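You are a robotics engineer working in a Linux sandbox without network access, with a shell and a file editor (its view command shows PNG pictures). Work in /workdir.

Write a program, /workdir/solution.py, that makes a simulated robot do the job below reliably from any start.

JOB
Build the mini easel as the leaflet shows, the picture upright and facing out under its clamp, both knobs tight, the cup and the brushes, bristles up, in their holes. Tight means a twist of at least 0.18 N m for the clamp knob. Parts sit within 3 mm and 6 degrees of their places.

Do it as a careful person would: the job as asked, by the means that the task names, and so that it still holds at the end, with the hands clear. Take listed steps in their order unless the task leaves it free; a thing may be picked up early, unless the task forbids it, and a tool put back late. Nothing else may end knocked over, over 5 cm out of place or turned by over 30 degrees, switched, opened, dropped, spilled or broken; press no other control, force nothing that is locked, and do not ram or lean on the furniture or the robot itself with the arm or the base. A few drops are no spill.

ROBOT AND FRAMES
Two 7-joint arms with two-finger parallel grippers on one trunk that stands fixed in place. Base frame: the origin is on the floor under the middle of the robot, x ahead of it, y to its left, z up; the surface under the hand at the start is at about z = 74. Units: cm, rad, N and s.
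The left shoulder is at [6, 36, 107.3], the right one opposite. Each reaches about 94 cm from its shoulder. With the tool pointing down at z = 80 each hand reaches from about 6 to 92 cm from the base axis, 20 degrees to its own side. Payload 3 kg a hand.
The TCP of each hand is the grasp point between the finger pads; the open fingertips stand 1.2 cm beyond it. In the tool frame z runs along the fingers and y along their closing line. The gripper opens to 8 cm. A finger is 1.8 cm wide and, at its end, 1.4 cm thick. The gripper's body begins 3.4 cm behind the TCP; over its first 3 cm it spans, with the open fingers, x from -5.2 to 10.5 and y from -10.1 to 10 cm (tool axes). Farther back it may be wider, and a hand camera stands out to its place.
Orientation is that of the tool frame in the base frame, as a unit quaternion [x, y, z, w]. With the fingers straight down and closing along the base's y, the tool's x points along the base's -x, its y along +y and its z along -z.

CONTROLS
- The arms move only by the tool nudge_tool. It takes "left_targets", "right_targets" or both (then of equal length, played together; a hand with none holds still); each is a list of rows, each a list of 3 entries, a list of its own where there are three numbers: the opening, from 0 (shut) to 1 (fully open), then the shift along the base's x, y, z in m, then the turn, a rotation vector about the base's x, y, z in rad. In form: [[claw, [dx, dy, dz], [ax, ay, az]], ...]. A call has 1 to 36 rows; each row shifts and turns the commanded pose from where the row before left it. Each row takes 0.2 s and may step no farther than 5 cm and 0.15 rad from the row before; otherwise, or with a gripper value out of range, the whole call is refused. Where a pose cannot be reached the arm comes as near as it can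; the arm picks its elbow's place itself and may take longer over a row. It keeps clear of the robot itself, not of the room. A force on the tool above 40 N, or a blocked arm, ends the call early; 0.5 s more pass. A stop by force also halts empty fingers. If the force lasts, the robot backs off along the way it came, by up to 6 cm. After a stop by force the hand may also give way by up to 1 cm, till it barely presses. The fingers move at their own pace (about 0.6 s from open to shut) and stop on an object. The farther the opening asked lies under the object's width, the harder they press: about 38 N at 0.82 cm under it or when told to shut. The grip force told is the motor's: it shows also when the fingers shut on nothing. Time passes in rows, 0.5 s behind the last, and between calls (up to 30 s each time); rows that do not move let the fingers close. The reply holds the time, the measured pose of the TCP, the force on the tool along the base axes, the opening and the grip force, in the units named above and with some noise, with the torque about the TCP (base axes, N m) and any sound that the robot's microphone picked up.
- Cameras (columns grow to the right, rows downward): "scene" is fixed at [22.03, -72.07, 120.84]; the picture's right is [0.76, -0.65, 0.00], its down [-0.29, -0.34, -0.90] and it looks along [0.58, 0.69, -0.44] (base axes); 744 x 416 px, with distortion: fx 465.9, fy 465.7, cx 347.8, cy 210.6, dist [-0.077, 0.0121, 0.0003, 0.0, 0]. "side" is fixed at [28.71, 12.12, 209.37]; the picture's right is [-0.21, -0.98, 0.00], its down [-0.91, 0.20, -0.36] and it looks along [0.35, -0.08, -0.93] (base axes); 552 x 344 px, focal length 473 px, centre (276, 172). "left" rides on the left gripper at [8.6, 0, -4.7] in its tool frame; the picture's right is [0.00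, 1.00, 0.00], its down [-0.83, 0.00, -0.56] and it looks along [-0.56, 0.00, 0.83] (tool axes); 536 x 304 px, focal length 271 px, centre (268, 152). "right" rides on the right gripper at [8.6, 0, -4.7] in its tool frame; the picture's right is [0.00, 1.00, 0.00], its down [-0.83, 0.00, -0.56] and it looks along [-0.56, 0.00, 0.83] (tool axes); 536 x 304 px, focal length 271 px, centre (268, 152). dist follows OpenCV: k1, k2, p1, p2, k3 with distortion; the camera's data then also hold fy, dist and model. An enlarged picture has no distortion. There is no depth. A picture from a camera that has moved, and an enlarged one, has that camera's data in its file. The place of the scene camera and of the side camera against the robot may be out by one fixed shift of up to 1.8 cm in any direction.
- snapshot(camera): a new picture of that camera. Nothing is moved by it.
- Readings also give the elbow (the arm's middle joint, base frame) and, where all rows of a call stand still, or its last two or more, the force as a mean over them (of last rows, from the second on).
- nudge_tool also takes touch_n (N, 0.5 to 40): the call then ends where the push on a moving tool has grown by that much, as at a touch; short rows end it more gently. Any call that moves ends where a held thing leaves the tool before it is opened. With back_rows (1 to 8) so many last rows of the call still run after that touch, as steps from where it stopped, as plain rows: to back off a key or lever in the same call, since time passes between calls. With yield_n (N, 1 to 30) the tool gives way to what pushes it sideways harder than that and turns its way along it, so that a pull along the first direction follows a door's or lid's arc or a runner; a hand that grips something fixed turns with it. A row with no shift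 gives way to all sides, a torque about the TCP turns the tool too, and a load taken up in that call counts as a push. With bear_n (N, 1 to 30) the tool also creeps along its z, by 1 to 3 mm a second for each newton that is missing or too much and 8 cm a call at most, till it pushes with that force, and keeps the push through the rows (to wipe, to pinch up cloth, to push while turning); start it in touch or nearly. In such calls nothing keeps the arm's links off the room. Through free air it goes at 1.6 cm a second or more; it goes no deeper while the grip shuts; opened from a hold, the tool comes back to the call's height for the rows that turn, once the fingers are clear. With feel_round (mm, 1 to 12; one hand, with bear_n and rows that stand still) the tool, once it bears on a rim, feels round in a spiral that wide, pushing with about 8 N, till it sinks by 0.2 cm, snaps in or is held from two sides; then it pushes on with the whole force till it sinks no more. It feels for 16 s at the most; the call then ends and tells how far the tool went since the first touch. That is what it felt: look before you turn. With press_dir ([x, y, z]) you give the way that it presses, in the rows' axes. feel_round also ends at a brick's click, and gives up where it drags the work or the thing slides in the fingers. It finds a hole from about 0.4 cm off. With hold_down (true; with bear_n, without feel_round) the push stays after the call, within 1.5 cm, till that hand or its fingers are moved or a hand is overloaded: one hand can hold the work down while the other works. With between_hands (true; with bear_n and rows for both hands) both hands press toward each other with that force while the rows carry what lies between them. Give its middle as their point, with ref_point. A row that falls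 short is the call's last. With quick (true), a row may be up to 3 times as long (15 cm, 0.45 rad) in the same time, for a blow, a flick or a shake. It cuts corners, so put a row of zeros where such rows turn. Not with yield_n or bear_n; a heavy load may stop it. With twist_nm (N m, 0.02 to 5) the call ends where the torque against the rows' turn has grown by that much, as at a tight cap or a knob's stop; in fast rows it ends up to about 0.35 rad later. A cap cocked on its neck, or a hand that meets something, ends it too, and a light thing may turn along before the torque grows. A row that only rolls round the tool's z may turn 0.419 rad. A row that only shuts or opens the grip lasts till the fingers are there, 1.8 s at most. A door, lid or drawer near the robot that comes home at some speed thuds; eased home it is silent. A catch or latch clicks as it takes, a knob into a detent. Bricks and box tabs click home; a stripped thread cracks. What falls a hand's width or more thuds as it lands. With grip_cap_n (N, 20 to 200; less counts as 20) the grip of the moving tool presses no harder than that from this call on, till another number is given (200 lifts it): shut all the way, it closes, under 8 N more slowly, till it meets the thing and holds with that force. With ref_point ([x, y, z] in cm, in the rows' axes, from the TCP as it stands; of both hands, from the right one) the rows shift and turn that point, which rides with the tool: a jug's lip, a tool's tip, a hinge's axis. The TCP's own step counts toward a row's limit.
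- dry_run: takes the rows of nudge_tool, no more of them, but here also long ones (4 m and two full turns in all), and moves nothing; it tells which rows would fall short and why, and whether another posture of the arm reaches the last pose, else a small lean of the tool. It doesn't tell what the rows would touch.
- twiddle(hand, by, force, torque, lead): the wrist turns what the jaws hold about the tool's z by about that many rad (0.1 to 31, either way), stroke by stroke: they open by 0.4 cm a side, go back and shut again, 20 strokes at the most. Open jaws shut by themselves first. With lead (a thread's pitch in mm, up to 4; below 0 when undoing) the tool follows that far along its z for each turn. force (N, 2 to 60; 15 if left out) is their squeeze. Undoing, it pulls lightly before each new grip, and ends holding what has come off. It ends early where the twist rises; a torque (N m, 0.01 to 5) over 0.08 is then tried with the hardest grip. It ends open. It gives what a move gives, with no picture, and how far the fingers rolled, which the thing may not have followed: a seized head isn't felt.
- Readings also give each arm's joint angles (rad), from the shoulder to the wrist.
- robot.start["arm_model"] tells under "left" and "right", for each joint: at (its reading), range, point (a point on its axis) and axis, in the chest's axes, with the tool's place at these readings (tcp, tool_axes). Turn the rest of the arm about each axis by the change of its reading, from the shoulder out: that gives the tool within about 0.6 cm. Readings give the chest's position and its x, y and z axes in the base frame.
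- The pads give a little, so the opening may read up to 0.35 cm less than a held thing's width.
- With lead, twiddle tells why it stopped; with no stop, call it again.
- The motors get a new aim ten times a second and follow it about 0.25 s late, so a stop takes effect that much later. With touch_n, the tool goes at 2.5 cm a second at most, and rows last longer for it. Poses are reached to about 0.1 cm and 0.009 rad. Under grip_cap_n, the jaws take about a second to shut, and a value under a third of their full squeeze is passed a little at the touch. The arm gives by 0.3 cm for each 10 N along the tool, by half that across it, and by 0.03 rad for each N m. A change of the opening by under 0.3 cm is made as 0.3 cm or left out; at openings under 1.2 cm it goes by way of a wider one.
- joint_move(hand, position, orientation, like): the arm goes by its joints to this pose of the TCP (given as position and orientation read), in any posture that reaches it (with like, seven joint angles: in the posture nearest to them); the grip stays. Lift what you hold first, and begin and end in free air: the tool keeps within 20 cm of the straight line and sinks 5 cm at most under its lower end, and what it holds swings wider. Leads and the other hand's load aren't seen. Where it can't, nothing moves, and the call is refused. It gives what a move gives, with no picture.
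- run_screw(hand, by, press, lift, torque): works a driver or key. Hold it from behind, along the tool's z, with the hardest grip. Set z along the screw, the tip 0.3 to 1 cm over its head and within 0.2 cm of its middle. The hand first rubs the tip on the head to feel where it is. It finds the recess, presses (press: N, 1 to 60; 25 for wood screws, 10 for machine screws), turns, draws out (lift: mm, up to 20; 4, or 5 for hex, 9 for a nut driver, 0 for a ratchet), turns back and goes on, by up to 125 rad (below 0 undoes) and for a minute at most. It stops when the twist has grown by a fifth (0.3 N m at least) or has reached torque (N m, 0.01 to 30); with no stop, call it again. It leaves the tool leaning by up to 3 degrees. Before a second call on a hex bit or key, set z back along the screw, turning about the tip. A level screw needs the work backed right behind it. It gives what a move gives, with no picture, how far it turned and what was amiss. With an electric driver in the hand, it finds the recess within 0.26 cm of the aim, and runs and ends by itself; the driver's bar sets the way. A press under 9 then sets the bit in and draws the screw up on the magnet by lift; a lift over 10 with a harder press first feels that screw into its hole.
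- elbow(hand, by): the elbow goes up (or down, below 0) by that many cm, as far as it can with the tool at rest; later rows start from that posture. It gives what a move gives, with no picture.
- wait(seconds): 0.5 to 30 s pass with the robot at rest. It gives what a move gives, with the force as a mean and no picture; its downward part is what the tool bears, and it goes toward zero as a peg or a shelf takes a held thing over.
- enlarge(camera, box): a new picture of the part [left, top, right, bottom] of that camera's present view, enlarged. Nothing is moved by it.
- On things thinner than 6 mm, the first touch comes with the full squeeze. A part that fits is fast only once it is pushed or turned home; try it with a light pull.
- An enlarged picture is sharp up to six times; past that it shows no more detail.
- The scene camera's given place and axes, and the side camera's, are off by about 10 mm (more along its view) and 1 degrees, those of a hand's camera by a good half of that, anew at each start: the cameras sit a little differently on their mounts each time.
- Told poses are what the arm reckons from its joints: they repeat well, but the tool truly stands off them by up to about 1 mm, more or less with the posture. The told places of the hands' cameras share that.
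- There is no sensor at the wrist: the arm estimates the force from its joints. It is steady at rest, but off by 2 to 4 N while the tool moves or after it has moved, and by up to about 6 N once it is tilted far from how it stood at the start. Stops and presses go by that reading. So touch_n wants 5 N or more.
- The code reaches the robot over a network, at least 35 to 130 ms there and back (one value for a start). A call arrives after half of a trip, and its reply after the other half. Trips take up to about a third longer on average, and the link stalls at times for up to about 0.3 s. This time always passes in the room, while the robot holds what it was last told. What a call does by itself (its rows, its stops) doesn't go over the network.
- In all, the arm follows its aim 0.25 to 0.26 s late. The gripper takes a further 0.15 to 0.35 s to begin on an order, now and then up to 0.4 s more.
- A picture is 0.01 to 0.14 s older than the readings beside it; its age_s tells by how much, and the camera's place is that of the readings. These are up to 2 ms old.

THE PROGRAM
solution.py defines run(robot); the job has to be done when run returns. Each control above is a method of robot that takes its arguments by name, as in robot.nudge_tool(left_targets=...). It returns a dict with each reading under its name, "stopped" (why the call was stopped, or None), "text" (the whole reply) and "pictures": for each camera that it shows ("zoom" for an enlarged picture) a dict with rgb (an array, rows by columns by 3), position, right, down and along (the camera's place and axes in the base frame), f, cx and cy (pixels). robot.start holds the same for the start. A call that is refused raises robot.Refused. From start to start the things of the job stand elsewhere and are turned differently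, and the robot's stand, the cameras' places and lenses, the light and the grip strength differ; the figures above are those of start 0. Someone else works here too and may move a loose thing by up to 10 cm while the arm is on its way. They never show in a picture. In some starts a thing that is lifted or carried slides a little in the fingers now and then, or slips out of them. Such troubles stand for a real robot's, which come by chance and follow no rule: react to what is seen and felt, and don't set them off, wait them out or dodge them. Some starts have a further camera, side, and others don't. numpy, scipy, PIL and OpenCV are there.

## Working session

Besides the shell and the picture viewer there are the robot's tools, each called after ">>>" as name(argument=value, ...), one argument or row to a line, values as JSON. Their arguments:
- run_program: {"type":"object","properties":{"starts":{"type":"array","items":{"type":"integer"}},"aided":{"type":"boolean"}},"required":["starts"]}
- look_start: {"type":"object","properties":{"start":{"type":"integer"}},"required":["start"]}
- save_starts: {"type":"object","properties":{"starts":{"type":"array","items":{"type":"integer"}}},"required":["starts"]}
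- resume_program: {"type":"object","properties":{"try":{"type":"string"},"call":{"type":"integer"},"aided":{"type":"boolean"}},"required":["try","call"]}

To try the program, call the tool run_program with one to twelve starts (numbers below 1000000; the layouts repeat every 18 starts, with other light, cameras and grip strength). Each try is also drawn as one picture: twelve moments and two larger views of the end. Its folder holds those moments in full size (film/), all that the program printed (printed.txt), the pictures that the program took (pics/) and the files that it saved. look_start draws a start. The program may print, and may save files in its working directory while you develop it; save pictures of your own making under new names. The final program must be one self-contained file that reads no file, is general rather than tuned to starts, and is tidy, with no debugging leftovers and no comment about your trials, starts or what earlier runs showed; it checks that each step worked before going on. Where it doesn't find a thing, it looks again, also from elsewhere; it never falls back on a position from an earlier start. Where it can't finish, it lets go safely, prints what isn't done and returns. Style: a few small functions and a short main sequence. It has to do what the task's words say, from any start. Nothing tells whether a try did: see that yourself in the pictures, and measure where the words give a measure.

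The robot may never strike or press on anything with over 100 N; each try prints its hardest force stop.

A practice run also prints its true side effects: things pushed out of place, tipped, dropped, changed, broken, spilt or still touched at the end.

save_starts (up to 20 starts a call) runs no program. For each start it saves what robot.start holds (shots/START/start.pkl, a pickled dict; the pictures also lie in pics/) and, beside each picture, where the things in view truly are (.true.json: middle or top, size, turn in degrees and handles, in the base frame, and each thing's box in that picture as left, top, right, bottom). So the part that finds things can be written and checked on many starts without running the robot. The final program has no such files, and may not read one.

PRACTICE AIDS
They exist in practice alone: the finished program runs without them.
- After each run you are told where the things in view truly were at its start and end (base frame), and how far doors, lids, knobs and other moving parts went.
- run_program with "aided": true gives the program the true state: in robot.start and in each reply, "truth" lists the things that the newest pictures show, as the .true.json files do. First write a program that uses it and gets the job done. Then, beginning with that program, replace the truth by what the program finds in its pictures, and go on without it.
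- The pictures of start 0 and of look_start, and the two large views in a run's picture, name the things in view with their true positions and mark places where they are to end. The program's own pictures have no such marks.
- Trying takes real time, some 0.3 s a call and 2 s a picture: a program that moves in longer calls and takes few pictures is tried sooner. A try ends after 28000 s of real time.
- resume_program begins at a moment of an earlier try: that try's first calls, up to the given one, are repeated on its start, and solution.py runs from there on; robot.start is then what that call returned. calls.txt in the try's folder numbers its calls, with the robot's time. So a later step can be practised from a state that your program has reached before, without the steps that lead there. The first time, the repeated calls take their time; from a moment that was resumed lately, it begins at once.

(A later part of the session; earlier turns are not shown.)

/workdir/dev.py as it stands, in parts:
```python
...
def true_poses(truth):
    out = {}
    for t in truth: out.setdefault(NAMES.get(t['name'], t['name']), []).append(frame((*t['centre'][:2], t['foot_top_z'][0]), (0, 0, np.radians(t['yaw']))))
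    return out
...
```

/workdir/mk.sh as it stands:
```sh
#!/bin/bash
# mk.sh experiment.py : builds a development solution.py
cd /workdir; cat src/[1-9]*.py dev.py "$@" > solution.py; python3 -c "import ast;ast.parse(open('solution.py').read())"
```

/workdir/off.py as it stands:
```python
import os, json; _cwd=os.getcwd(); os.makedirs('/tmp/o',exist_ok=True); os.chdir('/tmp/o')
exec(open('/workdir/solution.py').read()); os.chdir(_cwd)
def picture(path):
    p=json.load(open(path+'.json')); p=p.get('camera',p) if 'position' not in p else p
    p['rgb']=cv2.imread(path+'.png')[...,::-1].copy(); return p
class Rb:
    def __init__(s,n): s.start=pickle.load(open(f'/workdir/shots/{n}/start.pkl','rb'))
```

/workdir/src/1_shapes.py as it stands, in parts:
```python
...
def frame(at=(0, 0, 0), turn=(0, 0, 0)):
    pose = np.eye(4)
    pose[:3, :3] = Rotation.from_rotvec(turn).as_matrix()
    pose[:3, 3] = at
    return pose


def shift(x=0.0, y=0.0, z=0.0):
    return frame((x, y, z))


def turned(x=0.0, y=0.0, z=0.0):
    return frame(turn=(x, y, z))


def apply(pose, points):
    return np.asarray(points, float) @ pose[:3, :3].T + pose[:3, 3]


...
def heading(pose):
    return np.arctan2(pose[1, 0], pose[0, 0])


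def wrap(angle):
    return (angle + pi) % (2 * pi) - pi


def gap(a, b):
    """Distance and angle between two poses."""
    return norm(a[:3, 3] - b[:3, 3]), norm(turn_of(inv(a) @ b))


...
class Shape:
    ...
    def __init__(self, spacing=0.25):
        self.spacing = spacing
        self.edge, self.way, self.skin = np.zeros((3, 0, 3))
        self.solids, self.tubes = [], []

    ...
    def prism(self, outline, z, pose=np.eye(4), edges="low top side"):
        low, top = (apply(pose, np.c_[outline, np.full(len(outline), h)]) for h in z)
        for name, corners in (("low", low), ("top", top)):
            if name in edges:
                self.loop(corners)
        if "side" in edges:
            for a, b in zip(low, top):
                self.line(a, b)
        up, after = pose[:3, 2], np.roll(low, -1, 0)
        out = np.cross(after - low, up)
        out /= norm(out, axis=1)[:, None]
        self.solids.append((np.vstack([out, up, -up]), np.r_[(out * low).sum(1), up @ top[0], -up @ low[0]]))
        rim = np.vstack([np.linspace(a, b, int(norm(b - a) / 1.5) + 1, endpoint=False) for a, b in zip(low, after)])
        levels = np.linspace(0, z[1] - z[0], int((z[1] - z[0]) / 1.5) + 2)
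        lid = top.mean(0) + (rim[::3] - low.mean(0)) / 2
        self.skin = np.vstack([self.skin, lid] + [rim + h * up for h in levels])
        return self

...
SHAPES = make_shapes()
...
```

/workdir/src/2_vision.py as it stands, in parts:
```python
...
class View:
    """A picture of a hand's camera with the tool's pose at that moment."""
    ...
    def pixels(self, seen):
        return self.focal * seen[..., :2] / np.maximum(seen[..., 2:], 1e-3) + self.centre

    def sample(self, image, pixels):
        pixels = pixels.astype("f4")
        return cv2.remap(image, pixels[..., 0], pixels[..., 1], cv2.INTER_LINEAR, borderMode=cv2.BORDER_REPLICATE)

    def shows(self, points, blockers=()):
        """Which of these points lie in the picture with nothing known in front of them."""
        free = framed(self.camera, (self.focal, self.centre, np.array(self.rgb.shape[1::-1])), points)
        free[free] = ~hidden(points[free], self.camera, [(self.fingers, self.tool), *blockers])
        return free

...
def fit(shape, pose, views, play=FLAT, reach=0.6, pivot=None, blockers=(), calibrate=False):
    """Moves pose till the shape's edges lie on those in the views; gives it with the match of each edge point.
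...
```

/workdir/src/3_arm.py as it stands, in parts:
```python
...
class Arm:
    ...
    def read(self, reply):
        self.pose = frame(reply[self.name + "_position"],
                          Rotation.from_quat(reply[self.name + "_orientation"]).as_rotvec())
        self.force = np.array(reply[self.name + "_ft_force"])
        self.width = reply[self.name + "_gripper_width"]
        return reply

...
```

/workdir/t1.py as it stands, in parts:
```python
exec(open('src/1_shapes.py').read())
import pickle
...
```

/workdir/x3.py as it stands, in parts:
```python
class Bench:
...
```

View /workdir/view/a.png

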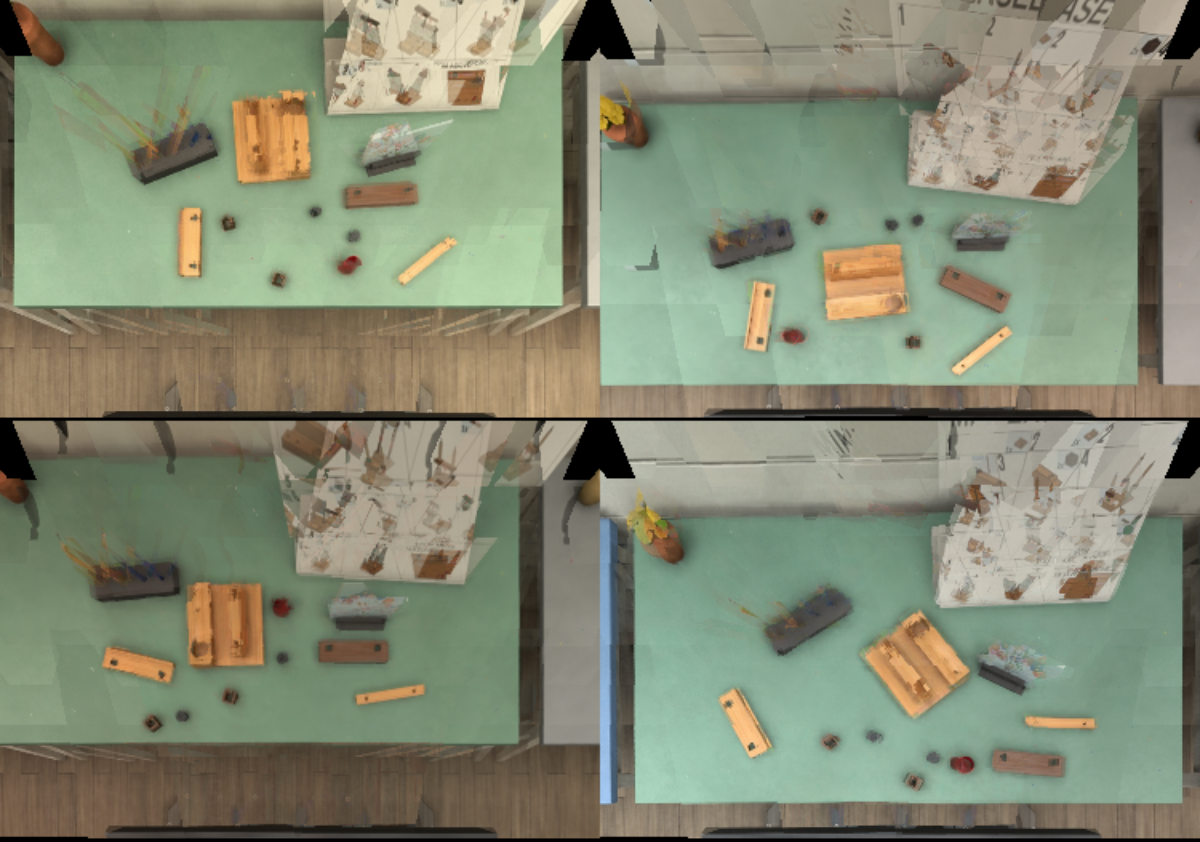

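```bash
cd /workdir; python3 - <<'E'
s=open('src/1_shapes.py').read()
s=s.replace("self.solids, self.tubes = [], []","self.solids, self.corners, self.tubes = [], [], []")
s=s.replace("        rim = np.vstack([np.linspace(a, b,","        self.corners.append(np.vstack([low, top]))\n        rim = np.vstack([np.linspace(a, b,")
open('src/1_shapes.py','w').write(s)
E
cat > src/4_find.py <<'E'


# ---------------------------------------------------------------- finding things

# Colours as log(red / green), log(blue / green) and log(green), less those of the table top.
PALETTE = [("table", 0, 0, 0), ("table", 0, 0, -0.45), ("wood", 0.54, -0.32, 0), ("wood", 0.62, -0.4, -0.45),
           ("dark", 0.53, -0.1, -0.6), ("dark", 0.45, -0.08, -1.1), ("black", 0.24, 0.13, -0.8), ("black", 0.22, 0.1, -1.3),
           ("white", 0.23, 0.08, 0.4), ("white", 0.23, 0.05, 0), ("red", 1.3, 0.15, -1.4), ("blue", -0.5, 1.0, -1.0)]
# What each thing shows from above: patches as colour, middle, and half length and width (or a radius).
PATCHES = dict(
    base=[("wood", (0, 0, 2.2), (10, 8.75))],
    rack=[("black", (0, 0, 2.4), (10, 3.5)), ("wood", (-7.5, 0, 13), (0.8,)), ("wood", (-2, 0, 13), (0.8,))],
    stand=[("black", (0, -2.2, 1.2), (6, 1.3)), ("white", (0, 0, 11.2), (7.5, 0.8))],
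    leaflet=[("white", (0, 2, 2.5), (21, 2.5))],
    ledge=[("wood", (0, 0, 1.2), (8.5, 2.6))],
    clamp=[("dark", (0, 0, 1.2), (8.5, 2.55))],
    rail=[("wood", (0, 0, 1.2), (8.5, 1.2))],
    cup=[("red", (0, 0, 2.4), (2.0,))],
    spacer=[("dark", (0, 0, 1.2), (1.5, 1.5))],
    knob=[("black", (0, 0, 1.2), (1.4,))])
CELL = 0.4
GRID = np.stack(np.meshgrid(np.arange(16, 120, CELL), np.arange(-72, 72, CELL), indexing="ij"), -1)


def tones(view):
    red, green, blue = np.log(cv2.GaussianBlur(view.rgb.astype("f4"), (0, 0), 0.8) + 4).transpose(2, 0, 1)
    return np.dstack([red - green, blue - green, green])


def table_tone(views):
    """The colour of the green top in one camera's pictures."""
    seen = np.vstack([tones(view)[::4, ::4].reshape(-1, 3) for view in views])
    greenness = -seen[:, 0] - seen[:, 1]
    return np.median(seen[greenness > np.percentile(greenness, 65)], axis=0)


class Survey:
    """Several views of the table, sorted by colour and laid over each other at any height."""

    def __init__(self, bench, views, known):
        self.bench, self.views, self.cells = bench, views, {}
        self.labels, self.open = [], [np.ones(view.rgb.shape[:2], "f4") for view in views]
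        for view in views:
            tone = tones(view) - view.arm.table_tone
            self.labels.append(np.argmin([norm((tone - entry[1:]) * (1, 1, 0.25), axis=2) for entry in PALETTE], 0))
        self.blank([(part.shape, part.pose) for part in known], fingers=True)

    def blank(self, things, fingers=False):
        """Leaves out the pixels that these things cover."""
        for view, mask in zip(self.views, self.open):
            for shape, pose in things + [(view.fingers, view.tool)] * fingers:
                for corners in shape.corners:
                    seen = apply(inv(view.camera) @ pose, corners)
                    if seen[:, 2].min() > 1:
                        outline = cv2.convexHull(view.pixels(seen).round().astype("i4"))
                        cv2.fillConvexPoly(mask, outline, 0)
                        cv2.polylines(mask, [outline], True, 0, 4)

    def layer(self, colour, height):
        """For each cell at this height, the share of the views that show the colour there."""
        if height not in self.cells:
            points = np.dstack([GRID, np.full(GRID.shape[:2], self.bench.table + height)])
            self.cells[height] = [view.pixels(apply(inv(view.camera), points)).astype("f4") for view in self.views]
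        wanted = np.array([entry[0] == colour for entry in PALETTE], "f4")
        hits, seen = sum(cv2.remap(np.dstack([wanted[label] * mask, mask]), cells, None, cv2.INTER_LINEAR)
                         for label, mask, cells in zip(self.labels, self.open, self.cells[height])).transpose(2, 0, 1)
        return hits / (seen + 0.3)

    def matches(self, kind, region):
        """The best poses for a thing's patches to be filled with their colour, and their surroundings not."""
        layers = [self.layer(colour, middle[2]) for colour, middle, _ in PATCHES[kind]]
        span = int(max(norm(middle[:2]) + norm(half) for _, middle, half in PATCHES[kind]) / CELL) + 5
        offsets = np.moveaxis(np.mgrid[-span:span + 1, -span:span + 1, :1], 0, -1)[:, :, 0] * CELL
        best, best_yaw = np.zeros((2, *GRID.shape[:2]), "f4")
        for yaw in np.linspace(-pi, pi, 4 * (span // 2), endpoint=False):
            score = 0
            for layer, (_, middle, half) in zip(layers, PATCHES[kind]):
                local = abs(apply(turned(z=-yaw), offsets) - middle)[..., :2]
                outside = (local - half).max(2) if len(half) == 2 else norm(local, axis=2) - half
                inner, ring = outside < 0, abs(outside - 1) < 0.6
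                score += cv2.filter2D(layer, -1, (inner / inner.sum() - ring / ring.sum()).astype("f4")) / len(layers)
            best_yaw[score > best] = yaw
            best = np.maximum(best, score)
        peaks = np.argwhere((best * region > 0.15) & (best == cv2.dilate(best, np.ones((9, 9)))))
        found = [(best[i, j], frame((*GRID[i, j], self.bench.table), (0, 0, best_yaw[i, j]))) for i, j in peaks]
        return sorted(found, key=lambda entry: -entry[0])[:3]
E
./mk.sh x3.py; cat > t6.py <<'E'
exec(open('off.py').read())
import glob,time
def load(n):
    d=pickle.load(open(glob.glob(f'/workdir/runs/02[12]_start{n}/survey.pkl')[0],'rb'))
    class R: start=d['start']
    b=Bench(R); views=[]
    for name,p,pose in d['views']:
        a=b.arms[name=='right']; a.pose=pose; views.append(View(a,p))
    for a in b.arms: a.table_tone=table_tone([v for v in views if v.arm is a])
    return d,b,views
if __name__=='__main__':
  for n in map(int,sys.argv[1:]):
    d,b,views=load(n); T=true_poses(d['truth']); t0=time.time()
    S=Survey(b,views,[]); green=S.layer('table',0)
    cnt,lab,st,_=cv2.connectedComponentsWithStats((green>0.5).astype('u1')); k=1+st[1:,4].argmax()
    region=cv2.fillConvexPoly(np.zeros(green.shape,'u1'),cv2.convexHull(np.argwhere(lab==k)[:,::-1].astype('i4')),1)
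    out=[]
    for kind in ('base','rack','stand','leaflet','ledge','clamp','rail','cup','spacer','spacer','knob','knob'):
        m=S.matches(kind,region)
        if not m: out.append(kind+' NONE'); continue
        p=m[0][1]; tr=min(T.get(kind,[p]),key=lambda q:gap(q,p)[0])
        out.append('%s %s %.1f %.0f'%(kind[:3],'/'.join('%.0f'%(100*x[0]) for x in m),gap(tr,p)[0],np.degrees(wrap(2*(heading(tr)-heading(p)))/2)))
        S.blank([(SHAPES[kind],tr if kind!='leaflet' else p)]+([(SHAPES[k],q) for k in ('post','brush') for q in T[k]] if kind=='rack' else [])+([(SHAPES['canvas'],T['canvas'][0])] if kind=='stand' else []))
    print(n,'%.0fs'%(time.time()-t0),' | '.join(out))
E
python3 t6.py 18 19 20 21 22 23 24 25 26 & python3 t6.py 27 28 29 30 31 32 33 34 35; wait
```

```text
27 6s bas 68/22/22 0.4 -4 | rac 51/43/41 1.0 4 | sta 64/33/27 0.3 -3 | lea 36/33/32 53.6 -6 | led 69/41/38 0.9 1 | cla 71/22/15 0.1 3 | rai 69/39/26 0.3 3 | cup 57 1.5 33 | spa 52/48/45 1.0 -10 | spa 48/45/38 0.4 -6 | kno 58/55/54 58.9 -25 | kno 58/54/39 58.9 -25
28 6s bas 78/34/29 0.7 1 | rac 55/42/35 0.9 3 | sta 62/42/37 0.9 -2 | lea 42/40/40 72.9 3 | led 80/46/31 1.1 -3 | cla 77/22/18 1.5 -4 | rai 80/43/34 0.9 -3 | cup 59 1.2 -89 | spa 73/70/36 0.8 -8 | spa 70/36/26 0.7 89 | kno 67/63/34 0.5 49 | kno 63/34/24 0.9 43
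29 6s bas 83/24/24 0.5 1 | rac 54/41/37 0.6 -1 | sta 71/45/41 0.5 -3 | lea 39/37/37 72.0 0 | led 86/47/46 0.1 0 | cla 86/21/21 0.4 3 | rai 86/37/24 0.2 -1 | cup 66 0.8 85 | spa 75/75/44 0.0 88 | spa 75/44/39 0.1 -4 | kno 75/74/40 0.1 27 | kno 74/40/27 0.1 36
30 6s bas 63/28/26 0.9 -1 | rac 46/36/30 0.7 2 | sta 63/41/41 0.9 -4 | lea 36/32/32 69.9 2 | led 74/48/42 0.6 1 | cla 71/16 0.9 1 | rai 82/42/24 0.8 -2 | cup 56 0.9 62 | spa 47/43/41 0.6 57 | spa 43/41/29 53.8 -29 | kno 52/48/34 0.8 -23 | kno 48/34/31 0.9 -85
31 5s bas 68/26/26 0.2 -3 | rac 54/41/35 0.3 3 | sta 58/31/28 0.6 -0 | lea 35/35/29 64.3 -7 | led 73/47/46 0.6 3 | cla 79/21/19 0.2 -1 | rai 61/24/24 0.3 3 | cup 60 0.1 -12 | spa 60/58/47 0.2 -14 | spa 58/47/36 0.1 77 | kno 68/65/42 0.4 81 | kno 65/42/31 0.1 -10
32 6s bas 80/26/26 0.4 1 | rac 54/41/40 0.4 4 | sta 63/40/27 0.4 -0 | lea 38/36/35 68.1 1 | led 86/48/21 0.4 -2 | cla 87/26/19 0.2 0 | rai 84/31/30 0.4 1 | cup 59 0.6 63 | spa 77/64/54 0.5 13 | spa 64/54/42 0.5 -76 | kno 80/78/30 0.5 14 | kno 78/30/30 0.4 -35
33 6s bas 74/26/26 0.2 -2 | rac 46/38/34 0.5 5 | sta 62/35/30 0.5 -2 | lea 32/32/30 10.5 1 | led 81/45/44 0.4 -1 | cla 83/17/17 0.3 -3 | rai 79/40 0.4 2 | cup 54 0.0 -4 | spa 71/62/31 0.4 6 | spa 62/31/29 0.1 88 | kno 73/71/51 0.4 -49 | kno 71/51/50 0.6 65
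34 5s bas 74/25/25 0.9 -1 | rac 54/43/35 1.1 3 | sta 57/34/29 0.7 3 | lea 35/33/31 62.1 11 | led 77/45/35 0.7 -2 | cla 74/21/21 0.3 1 | rai 67/34/28 0.1 -2 | cup 45 0.4 -13 | spa 68/61/41 0.8 -90 | spa 61/41/37 0.8 -4 | kno 69/64/49 0.6 9 | kno 64/49/45 0.7 63
35 6s bas 75/29/29 0.4 -1 | rac 48/40/39 1.0 8 | sta 66/37/27 0.4 1 | lea 31/29/29 81.1 5 | led 81/49/43 0.5 -2 | cla 78/18/17 0.6 -4 | rai 67/40/32 0.3 0 | cup 58 0.7 35 | spa 54/54/41 0.3 -12 | spa 54/41/30 0.5 87 | kno 62/62/27 0.5 85 | kno 62/27/19 0.2 86
18 6s bas 77/24/24 0.7 -1 | rac 58/45/43 0.9 -2 | sta 69/38/38 0.5 1 | lea 34/34/32 10.8 2 | led 77/57/23 0.8 -1 | cla 81/16/16 0.6 3 | rai 46/43 110.9 87 | cup 48 0.6 54 | spa 69/63/27 0.6 -4 | spa 63/27/21 0.4 -3 | kno 65/64/58 0.2 20 | kno 64/58/52 0.5 86
19 6s bas 74/23/23 0.5 0 | rac 50/38/37 0.7 -1 | sta 51/33/31 0.7 3 | lea 34/32/30 56.3 9 | led 72/53/38 0.2 1 | cla 66/19 0.3 3 | rai 60/36/36 0.6 -1 | cup 51 0.2 -71 | spa 57/48/40 0.5 -79 | spa 48/40/27 0.8 -58 | kno 52/51/41 0.3 -41 | kno 51/41/36 85.7 37
20 6s bas 76/21/21 0.5 0 | rac 53/43/38 1.1 -4 | sta 67/35/33 0.5 1 | lea 32/31/30 6.3 2 | led 67/37/27 0.4 -2 | cla 75/17/15 0.8 -5 | rai 52/27/26 0.5 -4 | cup 55 0.3 -90 | spa 60/53/32 0.5 -12 | spa 53/32/22 0.7 -88 | kno 65/63/27 0.6 -9 | kno 63/27/26 0.7 -50
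21 6s bas 78/35/35 1.1 2 | rac 43/31/31 0.6 2 | sta 69/44/34 1.4 4 | lea 33/32/32 7.8 3 | led 77/49/42 0.5 1 | cla 78/20/19 1.2 4 | rai 73/36/26 1.4 2 | cup 41 1.5 -89 | spa 54/48/43 0.8 81 | spa 48/43/38 0.6 46 | kno 66/62/36 0.7 -84 | kno 62/36/33 0.6 83
22 6s bas 76/21/21 0.3 -1 | rac 61/46/45 0.4 -1 | sta 70/51/50 0.5 -2 | lea 37/36/36 81.9 -7 | led 70/52/23 0.4 1 | cla 77/17/17 0.4 2 | rai 48/35/31 0.3 -0 | cup 49 0.6 64 | spa 61/49/33 0.3 -29 | spa 49/33/33 0.3 28 | kno 61/56/56 0.3 -85 | kno 56/56/54 62.6 -54
23 6s bas 79/25/25 0.5 -3 | rac 54/42/36 0.6 -1 | sta 60/38/21 0.4 0 | lea 32/31/29 5.9 -0 | led 83/43/24 0.9 1 | cla 80/21/21 0.7 0 | rai 71/22/22 0.7 2 | cup 74 1.1 64 | spa 67/64/38 0.6 0 | spa 64/38/37 0.8 3 | kno 72/69/50 0.9 23 | kno 69/50/40 0.6 83
24 6s bas 74/23/23 0.3 3 | rac 54/42/42 0.4 -1 | sta 58/34/22 0.7 2 | lea 40/38/37 69.2 7 | led 81/44/20 0.5 -2 | cla 85/19/18 0.8 0 | rai 77/23/20 0.9 -3 | cup 62 1.1 -48 | spa 74/69/48 0.7 -13 | spa 69/48/40 0.5 1 | kno 79/79/24 0.9 -73 | kno 79/24/24 0.9 -64
25 6s bas 74/24/24 0.8 4 | rac 46/35/32 0.3 6 | sta 63/35/35 0.9 0 | lea 42/41/35 24.3 -66 | led 80/50/45 0.3 -3 | cla 87/20/19 0.8 0 | rai 87/41/39 0.7 1 | cup 60 0.5 71 | spa 65/54/47 0.6 17 | spa 54/47/46 0.7 13 | kno 73/68/55 0.9 68 | kno 68/55/54 0.6 89
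26 6s bas 75/24/24 0.5 -2 | rac 47/38/32 0.4 5 | sta 67/39/34 0.9 -1 | lea 38/36/33 78.1 0 | led 75/56/46 0.3 -2 | cla 80/19/17 0.7 0 | rai 72/41/23 0.5 1 | cup 50 0.4 -80 | spa 56/47/40 0.7 81 | spa 47/40/36 45.8 81 | kno 71/71/42 0.4 68 | kno 71/42/40 0.7 36
```

```bash
cd /workdir; python3 - <<'E'
s=open('src/4_find.py').read()
old=s[s.index("    def layer("):]
new='''    def layer(self, colour, height):
        """For each cell at this height, the share of the views that show the colour, and anything but table."""
        points = np.dstack([GRID, np.full(GRID.shape[:2], self.bench.table + height)])
        meaning = np.array([(entry[0] == colour, entry[0] != "table", 1) for entry in PALETTE], "f4")
        votes = sum(cv2.remap(meaning[label] * mask[..., None], view.pixels(apply(inv(view.camera), points)).astype("f4"),
                              None, cv2.INTER_LINEAR) for view, label, mask in zip(self.views, self.labels, self.open))
        return (votes / (votes[..., 2:] + 0.3)).transpose(2, 0, 1)[:2]

    def matches(self, kind, region):
        """The best poses for a thing's patches to show their colour, with bare table around them."""
        layers = [self.layer(colour, middle[2]) for colour, middle, _ in PATCHES[kind]]
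        span = int(max(norm(middle[:2]) + norm(half) for _, middle, half in PATCHES[kind]) / CELL) + 5
        offsets = np.moveaxis(np.mgrid[-span:span + 1, -span:span + 1, :1], 0, -1)[:, :, 0] * CELL
        best, best_yaw = np.zeros((2, *GRID.shape[:2]), "f4")
        for yaw in np.linspace(-pi, pi, 4 * (span // 2), endpoint=False):
            score = 0
            for (shown, covered), (_, middle, half) in zip(layers, PATCHES[kind]):
                local = abs(apply(turned(z=-yaw), offsets) - middle)[..., :2]
                outside = (local - half).max(2) if len(half) == 2 else norm(local, axis=2) - half
                for layer, cells in ((shown, 1.0 * (outside < 0)), (-0.8 * covered, 1.0 * (abs(outside - 1.2) < 0.6))):
                    score += cv2.filter2D(layer, -1, cells / cells.sum()) / len(layers)
            best_yaw[score > best] = yaw
            best = np.maximum(best, score)
        peaks = np.argwhere((best * region > 0.1) & (best == cv2.dilate(best, np.ones((9, 9)))))
        found = [(best[i, j], frame((*GRID[i, j], self.bench.table), (0, 0, best_yaw[i, j]))) for i, j in peaks]
        return sorted(found, key=lambda entry: -entry[0])[:3]
'''
s=s.replace(old,new).replace("self.bench, self.views, self.cells = bench, views, {}","self.bench, self.views = bench, views")
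s=s.replace('''leaflet=[("white", (0, 2, 2.5), (21, 2.5))]''','''leaflet=[("white", (0, 2.5, 0.5), (21, 2.5))]''')
open('src/4_find.py','w').write(s)
E
sed -i "s/green=S.layer('table',0)/green=S.layer('table',0)[0]/; s/    out=\[\]/    region=cv2.erode(region,np.ones((7,7))); out=[]/" t6.py; ./mk.sh x3.py; python3 t6.py 18 19 20 21 22 23 24 25 26 > /tmp/a & python3 t6.py 27 28 29 30 31 32 33 34 35 >/tmp/b; wait; cat /tmp/a /tmp/b
```

```text
18 10s bas 78/24/24 1.1 -1 | rac 55/42/36 0.9 4 | sta 63/30/29 0.5 1 | lea 36/35/32 10.0 2 | led 73/47/22 0.5 -1 | cla 80/10/10 0.6 -4 | rai 38/37 0.5 -3 | cup 42 0.7 54 | spa 70/64/24 0.6 14 | spa 64/24/24 0.4 69 | kno 66/65/54 0.2 88 | kno 65/54/40 0.5 -26
19 10s bas 72/22/22 0.5 0 | rac 47/35/33 0.7 -1 | sta 48/30/27 0.7 -5 | lea 23/23/20 4.6 3 | led 70/47/32 0.2 1 | cla 66 0.3 3 | rai 54/37 0.6 -1 | cup 43 0.2 -71 | spa 57/49/17 0.5 -61 | spa 49/17/10 0.8 -40 | kno 52/41/30 0.3 27 | kno 41/30/26 0.3 -75
20 10s bas 73/20/20 0.5 0 | rac 44/32/31 0.8 -4 | sta 59/23/14 0.5 1 | lea 33/33/31 5.0 1 | led 64/26 0.5 -2 | cla 75/10/10 0.8 -5 | rai 50 0.5 -4 | cup 52 0.3 -90 | spa 62/54 0.5 60 | spa 54 0.7 -88 | kno 64/63/18 0.6 59 | kno 63/18/15 0.7 18
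21 10s bas 77/22 1.1 2 | rac 35/31/31 0.6 2 | sta 61/29/20 1.4 4 | lea 35/35/31 5.8 3 | led 76/42/36 0.5 1 | cla 78/18/17 1.2 4 | rai 73/30/25 1.4 2 | cup 37 1.3 -89 | spa 55/51/22 0.8 -27 | spa 51/22/19 0.6 64 | kno 67/63/35 1.0 -16 | kno 63/35/35 0.6 -29
22 10s bas 76/20/20 0.5 -1 | rac 53/39/31 0.4 -1 | sta 62/45/42 0.5 -2 | lea 36/36/32 4.6 1 | led 67/40/22 0.2 1 | cla 77/13/12 0.4 2 | rai 47/32/32 0.3 -0 | cup 45 0.5 64 | spa 62/50 0.4 43 | spa 50 0.3 28 | kno 62/42 0.3 -17 | kno 42 0.2 14
23 10s bas 79/25/23 0.5 2 | rac 54/40/31 0.6 -1 | sta 56/22/21 0.4 0 | lea 34/34/30 4.3 -0 | led 81/43/22 0.9 1 | cla 78/11/11 0.7 0 | rai 70/17 0.7 2 | cup 66 1.1 64 | spa 68/66/15 0.6 72 | spa 66/15/12 0.8 3 | kno 73/70/25 0.9 23 | kno 70/25/15 0.6 -29
24 10s bas 75/22/22 0.3 -2 | rac 50/37/32 0.4 -1 | sta 48/23/22 0.7 2 | lea 36/35/33 9.1 1 | led 80/43/18 0.9 -2 | cla 83/15/12 0.8 0 | rai 75/17/12 0.9 -3 | cup 55 0.7 -48 | spa 74/71/20 0.7 -13 | spa 71/20/13 0.9 73 | kno 80/79/38 0.9 -5 | kno 79/38/24 0.9 -64
25 10s bas 76/23/23 1.0 -1 | rac 40/27/24 0.3 6 | sta 59/30/25 0.9 0 | lea 35/35/34 29.8 -66 | led 78/44/44 0.3 -3 | cla 86/18/10 0.8 0 | rai 86/36 0.7 1 | cup 52 0.5 71 | spa 66/55/10 0.6 35 | spa 55/10 0.7 49 | kno 74/68/25 0.9 -44 | kno 68/25/22 0.4 -23
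26 10s bas 75/24 0.5 -2 | rac 39/29/26 0.1 -1 | sta 58/25/24 0.9 -1 | lea 34/34/31 4.2 -0 | led 74/45/40 0.3 -2 | cla 77/16/14 0.7 0 | rai 71/34/15 0.5 1 | cup 46 0.4 -80 | spa 59/42/11 0.7 -81 | spa 42/11 0.8 -4 | kno 72/71/30 0.4 -44 | kno 71/30/25 0.7 -76
27 10s bas 69/20/20 0.0 1 | rac 49/38/33 1.4 4 | sta 54/21/21 0.3 -3 | lea 36/35/32 9.7 2 | led 67/41/29 0.9 1 | cla 71/14/10 0.1 -4 | rai 68/20/17 0.3 3 | cup 52 1.5 33 | spa 56/50/16 1.0 62 | spa 50/16/16 0.4 66 | kno 57/54/36 0.2 43 | kno 54/36/33 0.8 -52
28 10s bas 80/36/30 0.7 1 | rac 53/39/31 0.7 3 | sta 56/29/22 0.9 -2 | lea 35/35/34 9.1 0 | led 79/43/38 0.7 -3 | cla 77/22/12 1.5 -4 | rai 78/34/30 0.9 -3 | cup 55 1.2 -89 | spa 75/71/23 0.8 64 | spa 71/23/22 0.7 -73 | kno 67/64/31 0.5 -63 | kno 64/31/23 0.9 -69
29 10s bas 80/24/24 0.5 1 | rac 51/36/30 0.4 -1 | sta 57/32/30 0.2 5 | lea 36/35/31 4.6 -0 | led 83/43/31 0.3 0 | cla 82/21/21 0.4 -4 | rai 85/26 0.2 -1 | cup 61 0.5 85 | spa 76/76/19 0.0 -56 | spa 76/19 0.1 -4 | kno 76/75 0.1 -85 | kno 75 0.1 -76
30 10s bas 64/26/26 0.9 -1 | rac 39/29/25 0.9 -4 | sta 53/41/39 0.9 4 | lea 33/32/31 9.4 2 | led 75/41/28 0.6 1 | cla 71/11 1.3 1 | rai 81/24/23 1.1 -2 | cup 48 1.2 62 | spa 48/43/16 0.6 -51 | spa 43/16/11 0.8 -29 | kno 53/48/30 1.0 45 | kno 48/30/21 0.9 -17
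31 10s bas 67/25/25 0.2 -3 | rac 52/38/28 0.3 3 | sta 53/23/21 0.3 -0 | lea 38/27/27 48.2 -7 | led 73/46 0.6 3 | cla 76/21/11 0.2 -1 | rai 62/11 0.3 3 | cup 54 0.1 -12 | spa 64/59 0.2 4 | spa 59 0.1 -31 | kno 69/66/21 0.4 -31 | kno 66/21/21 0.1 58
32 10s bas 78/25/16 0.4 1 | rac 53/38/32 0.2 -2 | sta 57/29/25 0.4 -0 | lea 38/37/31 9.7 1 | led 84/48/21 0.4 -2 | cla 84/10/10 0.2 0 | rai 82/30 0.4 1 | cup 53 0.6 63 | spa 78/65/20 0.5 13 | spa 65/20 0.5 -58 | kno 80/78/58 0.5 14 | kno 78/58/29 0.4 -35
33 10s bas 74/22/22 0.2 -2 | rac 43/30/21 0.1 5 | sta 53/31/21 0.5 -2 | lea 34/33/32 4.9 1 | led 80/43/30 0.4 -1 | cla 83/15/15 0.3 -3 | rai 78/28 0.4 2 | cup 49 0.0 -4 | spa 75/64/20 0.4 6 | spa 64/20/14 0.5 -20 | kno 74/70/31 0.4 19 | kno 70/31/23 0.6 -47
34 9s bas 75/25/25 0.9 -1 | rac 46/34/26 0.6 3 | sta 47/21/19 0.4 3 | lea 29/29/27 9.6 -0 | led 77/44/28 0.7 -2 | cla 69/21/20 0.3 1 | rai 66/23 0.1 -2 | cup 41 0.4 -13 | spa 71/65/14 0.8 -90 | spa 65/14 0.8 -4 | kno 69/65/40 0.6 77 | kno 65/40/38 0.7 -49
35 10s bas 76/22/21 0.4 -1 | rac 47/37/27 0.4 2 | sta 54/24/22 0.4 1 | lea 40/39/35 64.2 5 | led 79/43/38 0.2 -2 | cla 79/16 0.8 -4 | rai 66/31 0.3 0 | cup 54 0.7 35 | spa 56/56 0.5 87 | spa 56 0.3 60 | kno 63/62/21 0.5 -27 | kno 62/21/16 0.2 -26
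```

```bash
cd /workdir; cat > t7.py <<'E'
__name__='x'; exec(open('t6.py').read())
COL=dict(table=(0,160,0),wood=(0,170,255),dark=(20,60,120),black=(40,40,40),white=(255,255,255),red=(0,0,255),blue=(255,0,0))
rows=[]
for n,i in ((18,10),(18,3),(22,10),(19,9)):
    d,b,views=load(n); S=Survey(b,views,[])
    lab=np.array([COL[e[0]] for e in PALETTE],'u1')[S.labels[i]]
    rows.append(np.hstack([views[i].rgb[...,::-1],lab])); print(n,[a.table_tone for a in b.arms])
cv2.imwrite('view/a.png',np.vstack(rows))
E
python3 t7.py
```

```text
18 [array([-0.17, -0.22,  5.19], dtype=float32), array([-0.17, -0.23,  5.23], dtype=float32)]
18 [array([-0.17, -0.22,  5.19], dtype=float32), array([-0.17, -0.23,  5.23], dtype=float32)]
22 [array([-0.18, -0.24,  5.  ], dtype=float32), array([-0.15, -0.25,  5.04], dtype=float32)]
19 [array([-0.25, -0.18,  5.21], dtype=float32), array([-0.3 , -0.15,  5.06], dtype=float32)]
```

View /workdir/view/a.png

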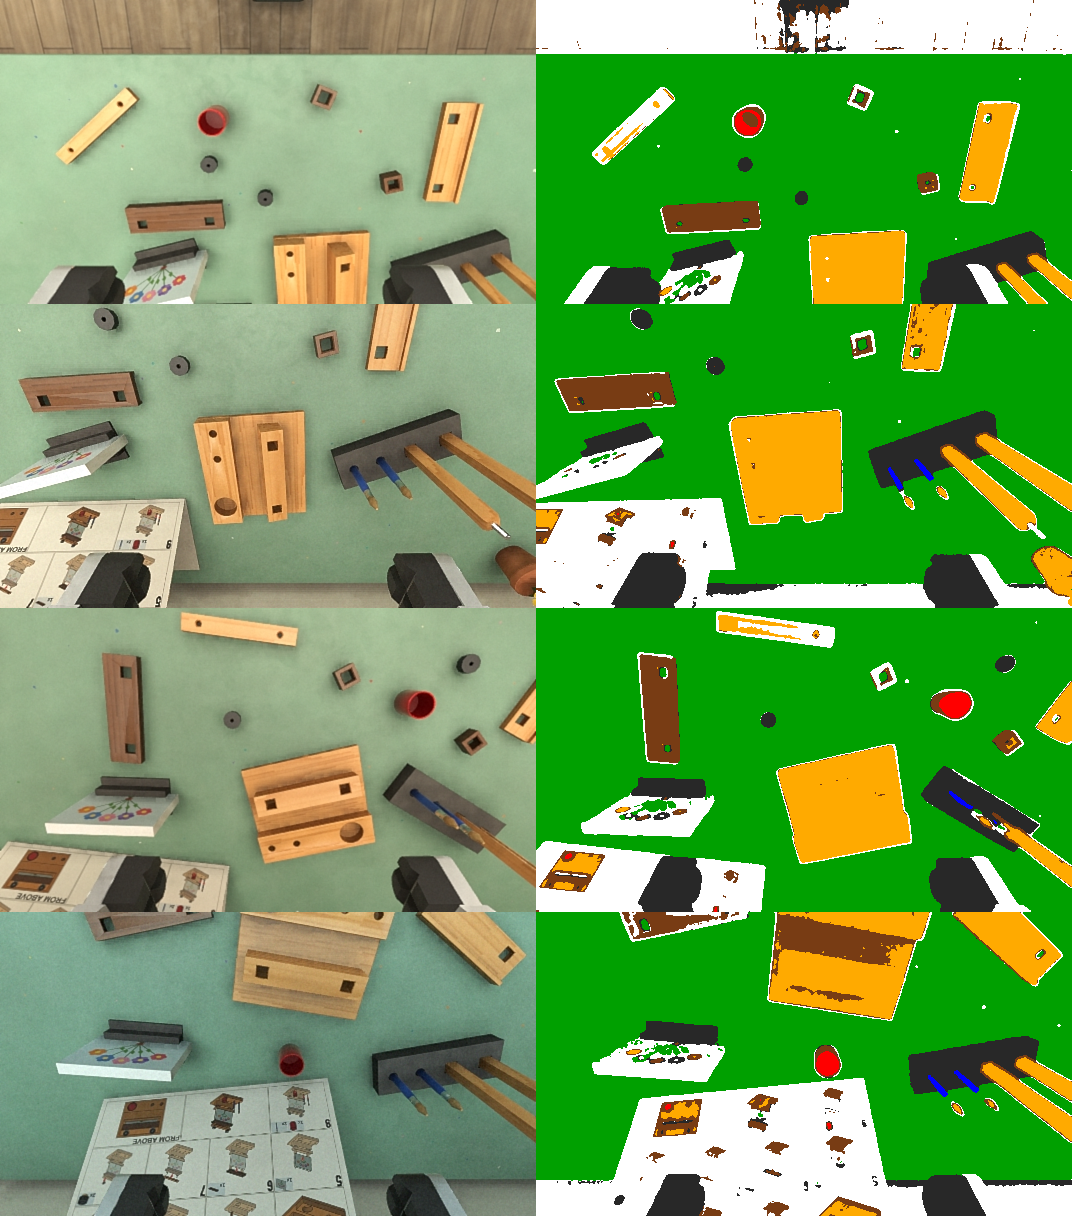

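```bash
cd /workdir; cat > t7.py <<'E'
__name__='x'; exec(open('t6.py').read())
from scipy.cluster.vq import kmeans2
PTS=dict(rail=[(x,0,1.2) for x in (-3,0,3)],ledge=[(x,0,1.2) for x in (-3,0,3)],base=[(0,-6,3.35),(0,-1,1.3),(0,7.5,1.3),(0,3.4,5.1),(0,-8.75,2),(0,1.5,3)],
 clamp=[(x,0,1.7) for x in (-3,0,3)],spacer=[(1.2,0,2.2),(-1.2,0,2.2),(0,1.2,2.2),(1.5,0,1),(0,1.5,1),(-1.5,0,1)],knob=[(0.8,0,1.9),(-.8,0,1.9)],rack=[(x,y,3) for x in (-5,0,5) for y in (-2.5,2.5)]+[(0,3.5,1.5),(0,-3.5,1.5)],
 canvas=[(x,0,11) for x in (-5,0,5)]+[(-6.5,-.8,5),(6.5,-.8,5)],cup=[(0,0,2),(1,1,3),(-1,-1,3)],brush=[(0,0,5),(0,0,7)],post=[(0,0,8),(0,0,15)])
D={k:[] for k in PTS}
for n in range(18,36):
    d,b,views=load(n); T=true_poses(d['truth']); things=[(SHAPES[k],p) for k in T if k in SHAPES and k!='leaflet' for p in T[k]]
    for v in views:
        t=tones(v)-v.arm.table_tone
        for k in PTS:
            for p in T[k]:
                q,m=fit(SHAPES[k],p,[v],reach=1.0) if k in ('spacer','knob','rail') else (p,np.ones(1))
                if m.mean()<.6: continue
                P=apply(q,PTS[k]); ok=v.shows(P,[x for x in things if x[1] is not p]+([(SHAPES[k],q)] if k not in('cup','brush','post') else []))
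                if ok.any(): D[k]+=list(v.sample(t,v.pixels(apply(inv(v.camera),P[ok]))[None])[0])
for k in D:
    X=np.array(D[k])*(1,1,.25); c,l=kmeans2(X,4,minit='++',seed=1)
    print(k,' '.join(f'{c[i]*(1,1,4)}:{np.mean(l==i):.2f}' for i in np.argsort(-c[:,2])))
E
python3 t7.py
```

```text
rail [ 0.35 -0.16  0.25]:0.15 [ 0.45 -0.24  0.19]:0.12 [ 0.45 -0.19  0.19]:0.15 [ 0.51 -0.26  0.13]:0.57
ledge [ 0.38 -0.16  0.21]:0.13 [ 0.5  -0.25  0.15]:0.33 [ 0.44 -0.24  0.14]:0.16 [ 0.53 -0.31  0.07]:0.38
base [ 0.49 -0.22  0.02]:0.28 [ 0.53 -0.32  0.02]:0.45 [ 0.56 -0.33 -0.27]:0.23 [ 0.11 -0.01 -0.47]:0.03
clamp [ 0.46 -0.02 -0.37]:0.24 [ 0.52 -0.08 -0.49]:0.40 [ 0.55 -0.13 -0.58]:0.35 [ 0.27  0.06 -1.21]:0.01
spacer [ 0.4  0.  -0.3]:0.25 [ 0.45 -0.05 -0.47]:0.35 [ 0.18 -0.04 -0.52]:0.22 [ 0.41 -0.2  -1.29]:0.18
knob [ 0.05  0.03 -0.48]:0.01 [ 0.21  0.15 -0.55]:0.51 [ 0.2   0.14 -0.79]:0.46 [ 0.07  0.02 -1.42]:0.02
rack [ 0.51 -0.29 -0.39]:0.02 [ 0.08  0.04 -0.57]:0.09 [ 0.24  0.11 -0.77]:0.87 [-0.14  0.68 -0.95]:0.01
canvas [0.21 0.14 0.4 ]:0.54 [0.11 0.11 0.04]:0.42 [ 0.47 -0.15 -0.21]:0.01 [ 0.26  0.08 -0.99]:0.02
cup [ 0.22  0.   -0.28]:0.07 [ 0.8   0.1  -0.94]:0.31 [ 1.27  0.1  -1.36]:0.42 [ 2.23  0.25 -2.74]:0.20
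brush [ 0.19  0.07 -0.6 ]:0.19 [ 0.08  0.39 -0.84]:0.21 [-0.06  0.6  -0.95]:0.23 [-0.21  0.73 -0.99]:0.36
post [ 0.24 -0.11 -0.24]:0.05 [ 0.51 -0.31 -0.25]:0.25 [ 0.55 -0.37 -0.25]:0.43 [ 0.57 -0.4  -0.55]:0.28
```

```bash
cd /workdir; python3 - <<'E'
s=open('src/4_find.py').read()
old=s[s.index("PALETTE = "):s.index("# What each thing")]
new='''PALETTE = [("table", 0, 0, 0), ("table", 0, 0, -0.45), ("red", 0.95, 0.1, -1.1), ("blue", -0.1, 0.65, -0.95),
           ("wood", 0.4, -0.17, 0.2), ("wood", 0.53, -0.3, 0), ("wood", 0.57, -0.38, -0.45),
           ("dark", 0.42, -0.02, -0.35), ("dark", 0.54, -0.11, -0.6), ("dark", 0.42, -0.15, -1.25),
           ("black", 0.21, 0.15, -0.6), ("black", 0.22, 0.1, -1.2), ("white", 0.21, 0.12, 0.4), ("white", 0.2, 0.06, 0)]
'''
s=s.replace(old,new)
s=s.replace('''leaflet=[("white", (0, 2.5, 0.5), (21, 2.5))]''','''leaflet=[("white", (0, 2.5, 0.3), (21, 2.5)), ("table", (0, -1.5, 0), (21, 1.5)), ("white", (0, 11, 21), (20, 2))]''')
old=s[s.index("        best, best_yaw = np.zeros"):s.index("            best_yaw[score")]
new='''        best, best_yaw = np.zeros((2, *GRID.shape[:2]), "f4")
        for yaw in np.linspace(-pi, pi, 4 * (span // 2), endpoint=False):
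            local = [(abs(apply(turned(z=-yaw), offsets) - middle)[..., :2], half) for _, middle, half in PATCHES[kind]]
            outside = [(at - half).max(2) if len(half) == 2 else norm(at, axis=2) - half for at, half in local]
            score = np.mean([mean_under(layer[0], cells < 0) for layer, cells in zip(layers, outside)], axis=0)
            score -= 0.8 * mean_under(layers[0][1], abs(outside[0] - 1.2) < 0.6)
'''
s=s.replace(old,new)
s=s.replace('''class Survey:''','''def mean_under(layer, stencil):
    return cv2.filter2D(layer, -1, stencil / stencil.sum())


class Survey:''')
open('src/4_find.py','w').write(s)
s=open('t6.py').read()
s=s.replace("T=true_poses(d['truth']); t0","T=true_poses(d['truth']); T['leaflet']=[p@shift(y=-9.65) for p in T['leaflet']]; t0").replace("np.degrees(wrap(2*(heading(tr)-heading(p)))/2)","np.degrees(wrap(heading(tr)-heading(p)) if kind in ('rack','stand','leaflet') else wrap(2*(heading(tr)-heading(p)))/2)")
open('t6.py','w').write(s)
E
./mk.sh x3.py; python3 t6.py 18 19 20 21 22 23 24 25 26 > /tmp/a & python3 t6.py 27 28 29 30 31 32 33 34 35 >/tmp/b; wait; cat /tmp/a /tmp/b
```

```text
18 12s bas 79/28/28 1.1 -1 | rac 68/54/42 0.9 -2 | sta 62/44/43 0.5 1 | lea 53/52/50 57.4 -169 | led 82/52/48 0.5 -1 | cla 81/12/12 0.7 -4 | rai 78/40/11 0.8 -3 | cup 64 0.7 54 | spa 78/75/26 0.6 14 | spa 75/26/26 0.4 69 | kno 66/65/40 0.2 88 | kno 65/40/39 0.5 -26
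19 12s bas 79/26/25 0.5 0 | rac 61/49/47 0.7 -1 | sta 47/43/43 1.1 -5 | lea 55/52/50 44.2 114 | led 80/43/35 0.2 1 | cla 70/12/11 0.3 3 | rai 64/22/21 0.6 -1 | cup 50 0.6 -71 | spa 61/58/17 0.3 -61 | spa 58/17/12 0.4 -40 | kno 55/47/26 0.3 27 | kno 47/26/20 0.3 -75
20 12s bas 83/24/24 0.5 0 | rac 62/51/44 1.0 2 | sta 59/45/44 0.9 1 | lea 58/57/57 51.6 -7 | led 74/45 0.5 -2 | cla 81/12/12 0.4 2 | rai 81/12/11 0.5 3 | cup 69 0.3 -90 | spa 72/67 0.7 -88 | spa 67/16/16 0.5 60 | kno 64/62/18 0.7 18 | kno 62/18/13 0.6 59
21 12s bas 78/24 1.1 2 | rac 59/44/41 0.6 2 | sta 58/45/44 1.4 4 | lea 58/57/56 47.2 1 | led 80/49/31 0.5 1 | cla 80/21/16 1.2 4 | rai 79/29/29 1.2 2 | cup 49 1.3 -89 | spa 60/56/24 0.8 -27 | spa 56/24/20 0.5 64 | kno 65/36/35 0.3 -29 | kno 36/35/31 36.1 -16
22 13s bas 81/26/26 0.5 -1 | rac 77/58/51 0.4 -1 | sta 67/65/60 98.5 88 | lea 58/58/58 55.9 -7 | led 83/46/43 0.2 1 | cla 82/13/13 0.4 2 | rai 89/33 0.3 -0 | cup 58 0.5 64 | spa 67/63 0.3 43 | spa 63 0.3 28 | kno 63/57 0.3 -17 | kno 57 0.2 14
23 12s bas 81/27/25 0.3 2 | rac 59/53/47 0.3 -1 | sta 58/42/41 0.4 0 | lea 54/53/49 32.1 85 | led 83/50/22 0.6 1 | cla 81/12/12 0.7 0 | rai 78/18/17 0.7 2 | cup 68 1.1 64 | spa 77/74/15 0.6 72 | spa 74/15/14 0.8 3 | kno 75/71/26 0.9 23 | kno 71/26/15 0.6 -29
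24 12s bas 77/25/25 0.3 -2 | rac 59/50/49 0.4 -1 | sta 50/45/44 0.7 2 | lea 56/54/54 30.5 90 | led 81/48/13 0.5 -2 | cla 84/14/14 0.8 0 | rai 81/22/14 0.9 -3 | cup 72 0.7 -48 | spa 78/76/38 0.7 -13 | spa 76/38/16 0.5 73 | kno 81/79/23 0.9 -5 | kno 79/23/21 0.9 -64
25 11s bas 77/25/25 1.0 -1 | rac 53/46/42 0.3 0 | sta 61/46/44 0.9 0 | lea 55/55/53 58.0 -175 | led 82/51/35 0.3 -3 | cla 88/22/11 0.8 0 | rai 91/23/22 0.7 1 | cup 67 0.4 71 | spa 72/69/12 0.6 35 | spa 69/12 0.7 49 | kno 75/70/25 0.9 -44 | kno 70/25/22 0.4 -23
26 12s bas 77/26 0.5 -2 | rac 57/46/39 0.1 -1 | sta 54/46/44 0.3 -1 | lea 56/55/50 61.7 180 | led 77/51/33 0.3 -2 | cla 79/14/14 0.7 0 | rai 78/27/22 0.5 1 | cup 69 0.4 -80 | spa 71/68 0.3 -81 | spa 68 0.8 -4 | kno 73/73/30 0.7 -76 | kno 73/30/22 0.4 -44
27 12s bas 71/22/22 0.0 1 | rac 59/46/39 0.6 4 | sta 54/43/43 0.3 -3 | lea 55/54/49 41.3 71 | led 73/48/27 0.9 1 | cla 73/13/11 0.1 -4 | rai 75/25/22 0.3 3 | cup 59 1.5 33 | spa 63/59/12 1.0 62 | spa 59/25/12 0.4 66 | kno 58/56/36 0.2 43 | kno 56/36/33 0.8 -52
28 12s bas 80/38/33 0.7 1 | rac 65/52/45 0.7 3 | sta 59/46/46 0.9 -2 | lea 57/56/53 53.4 -177 | led 82/49/36 1.1 -3 | cla 78/24/13 1.5 -4 | rai 83/40/28 0.9 -3 | cup 72 1.2 -89 | spa 77/73/28 0.8 64 | spa 73/28/26 0.7 -73 | kno 69/64/30 0.5 -63 | kno 64/30/23 0.9 -69
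29 12s bas 80/26/26 0.5 1 | rac 72/55/52 0.6 -1 | sta 56/43/43 0.2 5 | lea 55/55/55 37.7 103 | led 85/50/20 0.3 0 | cla 84/23/23 0.4 -4 | rai 91/11 0.2 -1 | cup 67 0.2 85 | spa 79/78/40 0.0 -56 | spa 78/40 0.1 -4 | kno 77/77 0.1 -85 | kno 77 0.1 -76
30 12s bas 66/28/28 1.4 -1 | rac 56/50/45 0.7 2 | sta 54/50/45 1.2 -4 | lea 56/56/55 55.4 2 | led 78/48/22 0.6 1 | cla 78/15/11 0.9 1 | rai 86/30/19 1.1 -2 | cup 60 0.9 62 | spa 60/56/22 0.8 79 | spa 56/22/17 0.6 -51 | kno 60/54/21 1.0 45 | kno 54/21/17 0.8 -17
31 12s bas 68/27/25 0.2 -3 | rac 61/48/38 0.3 3 | sta 53/44/44 0.3 -0 | lea 55/55/53 55.5 173 | led 76/51/23 0.6 3 | cla 77/23/12 0.2 -1 | rai 67/21/19 0.3 3 | cup 69 0.1 -12 | spa 71/65/17 0.2 4 | spa 65/17 0.1 -31 | kno 69/67/21 0.4 -31 | kno 67/21/20 0.1 58
32 12s bas 80/27/18 0.4 1 | rac 69/52/51 0.2 -2 | sta 59/43/43 0.4 -0 | lea 55/53/51 38.2 91 | led 86/55/14 0.4 -2 | cla 87/12/11 0.4 0 | rai 87/28 0.4 1 | cup 73 0.3 63 | spa 84/75/30 0.5 13 | spa 75/30 0.5 -76 | kno 81/80 0.5 14 | kno 80 0.4 -35
33 12s bas 76/24/24 0.2 -2 | rac 59/45/43 0.5 -1 | sta 54/44/44 0.5 -2 | lea 58/56/55 53.3 1 | led 84/49/18 0.4 -1 | cla 85/14/14 0.3 -3 | rai 83 0.4 2 | cup 72 0.0 -4 | spa 79/71/25 0.4 6 | spa 71/25 0.1 88 | kno 75/70/31 0.4 19 | kno 70/31/23 0.6 -47
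34 11s bas 76/27/27 0.9 -1 | rac 63/47/40 1.1 3 | sta 47/43/43 0.4 3 | lea 54/51/50 29.9 88 | led 80/49/25 0.7 -2 | cla 70/24/23 0.3 1 | rai 71/23/14 0.4 -2 | cup 56 0.4 -13 | spa 76/73/17 0.8 -90 | spa 73/17/12 0.9 -4 | kno 70/66/29 0.6 77 | kno 66/29/28 0.7 -49
35 12s bas 77/23/23 0.4 -1 | rac 63/51/45 0.7 2 | sta 53/45/44 0.7 1 | lea 56/56/54 74.7 25 | led 82/50/33 0.2 -2 | cla 83/19/10 0.8 -4 | rai 73/25/15 0.3 0 | cup 63 0.6 35 | spa 63/62/15 0.5 87 | spa 62/15/11 0.3 60 | kno 65/62/21 0.5 -27 | kno 62/21/16 0.2 -26
```

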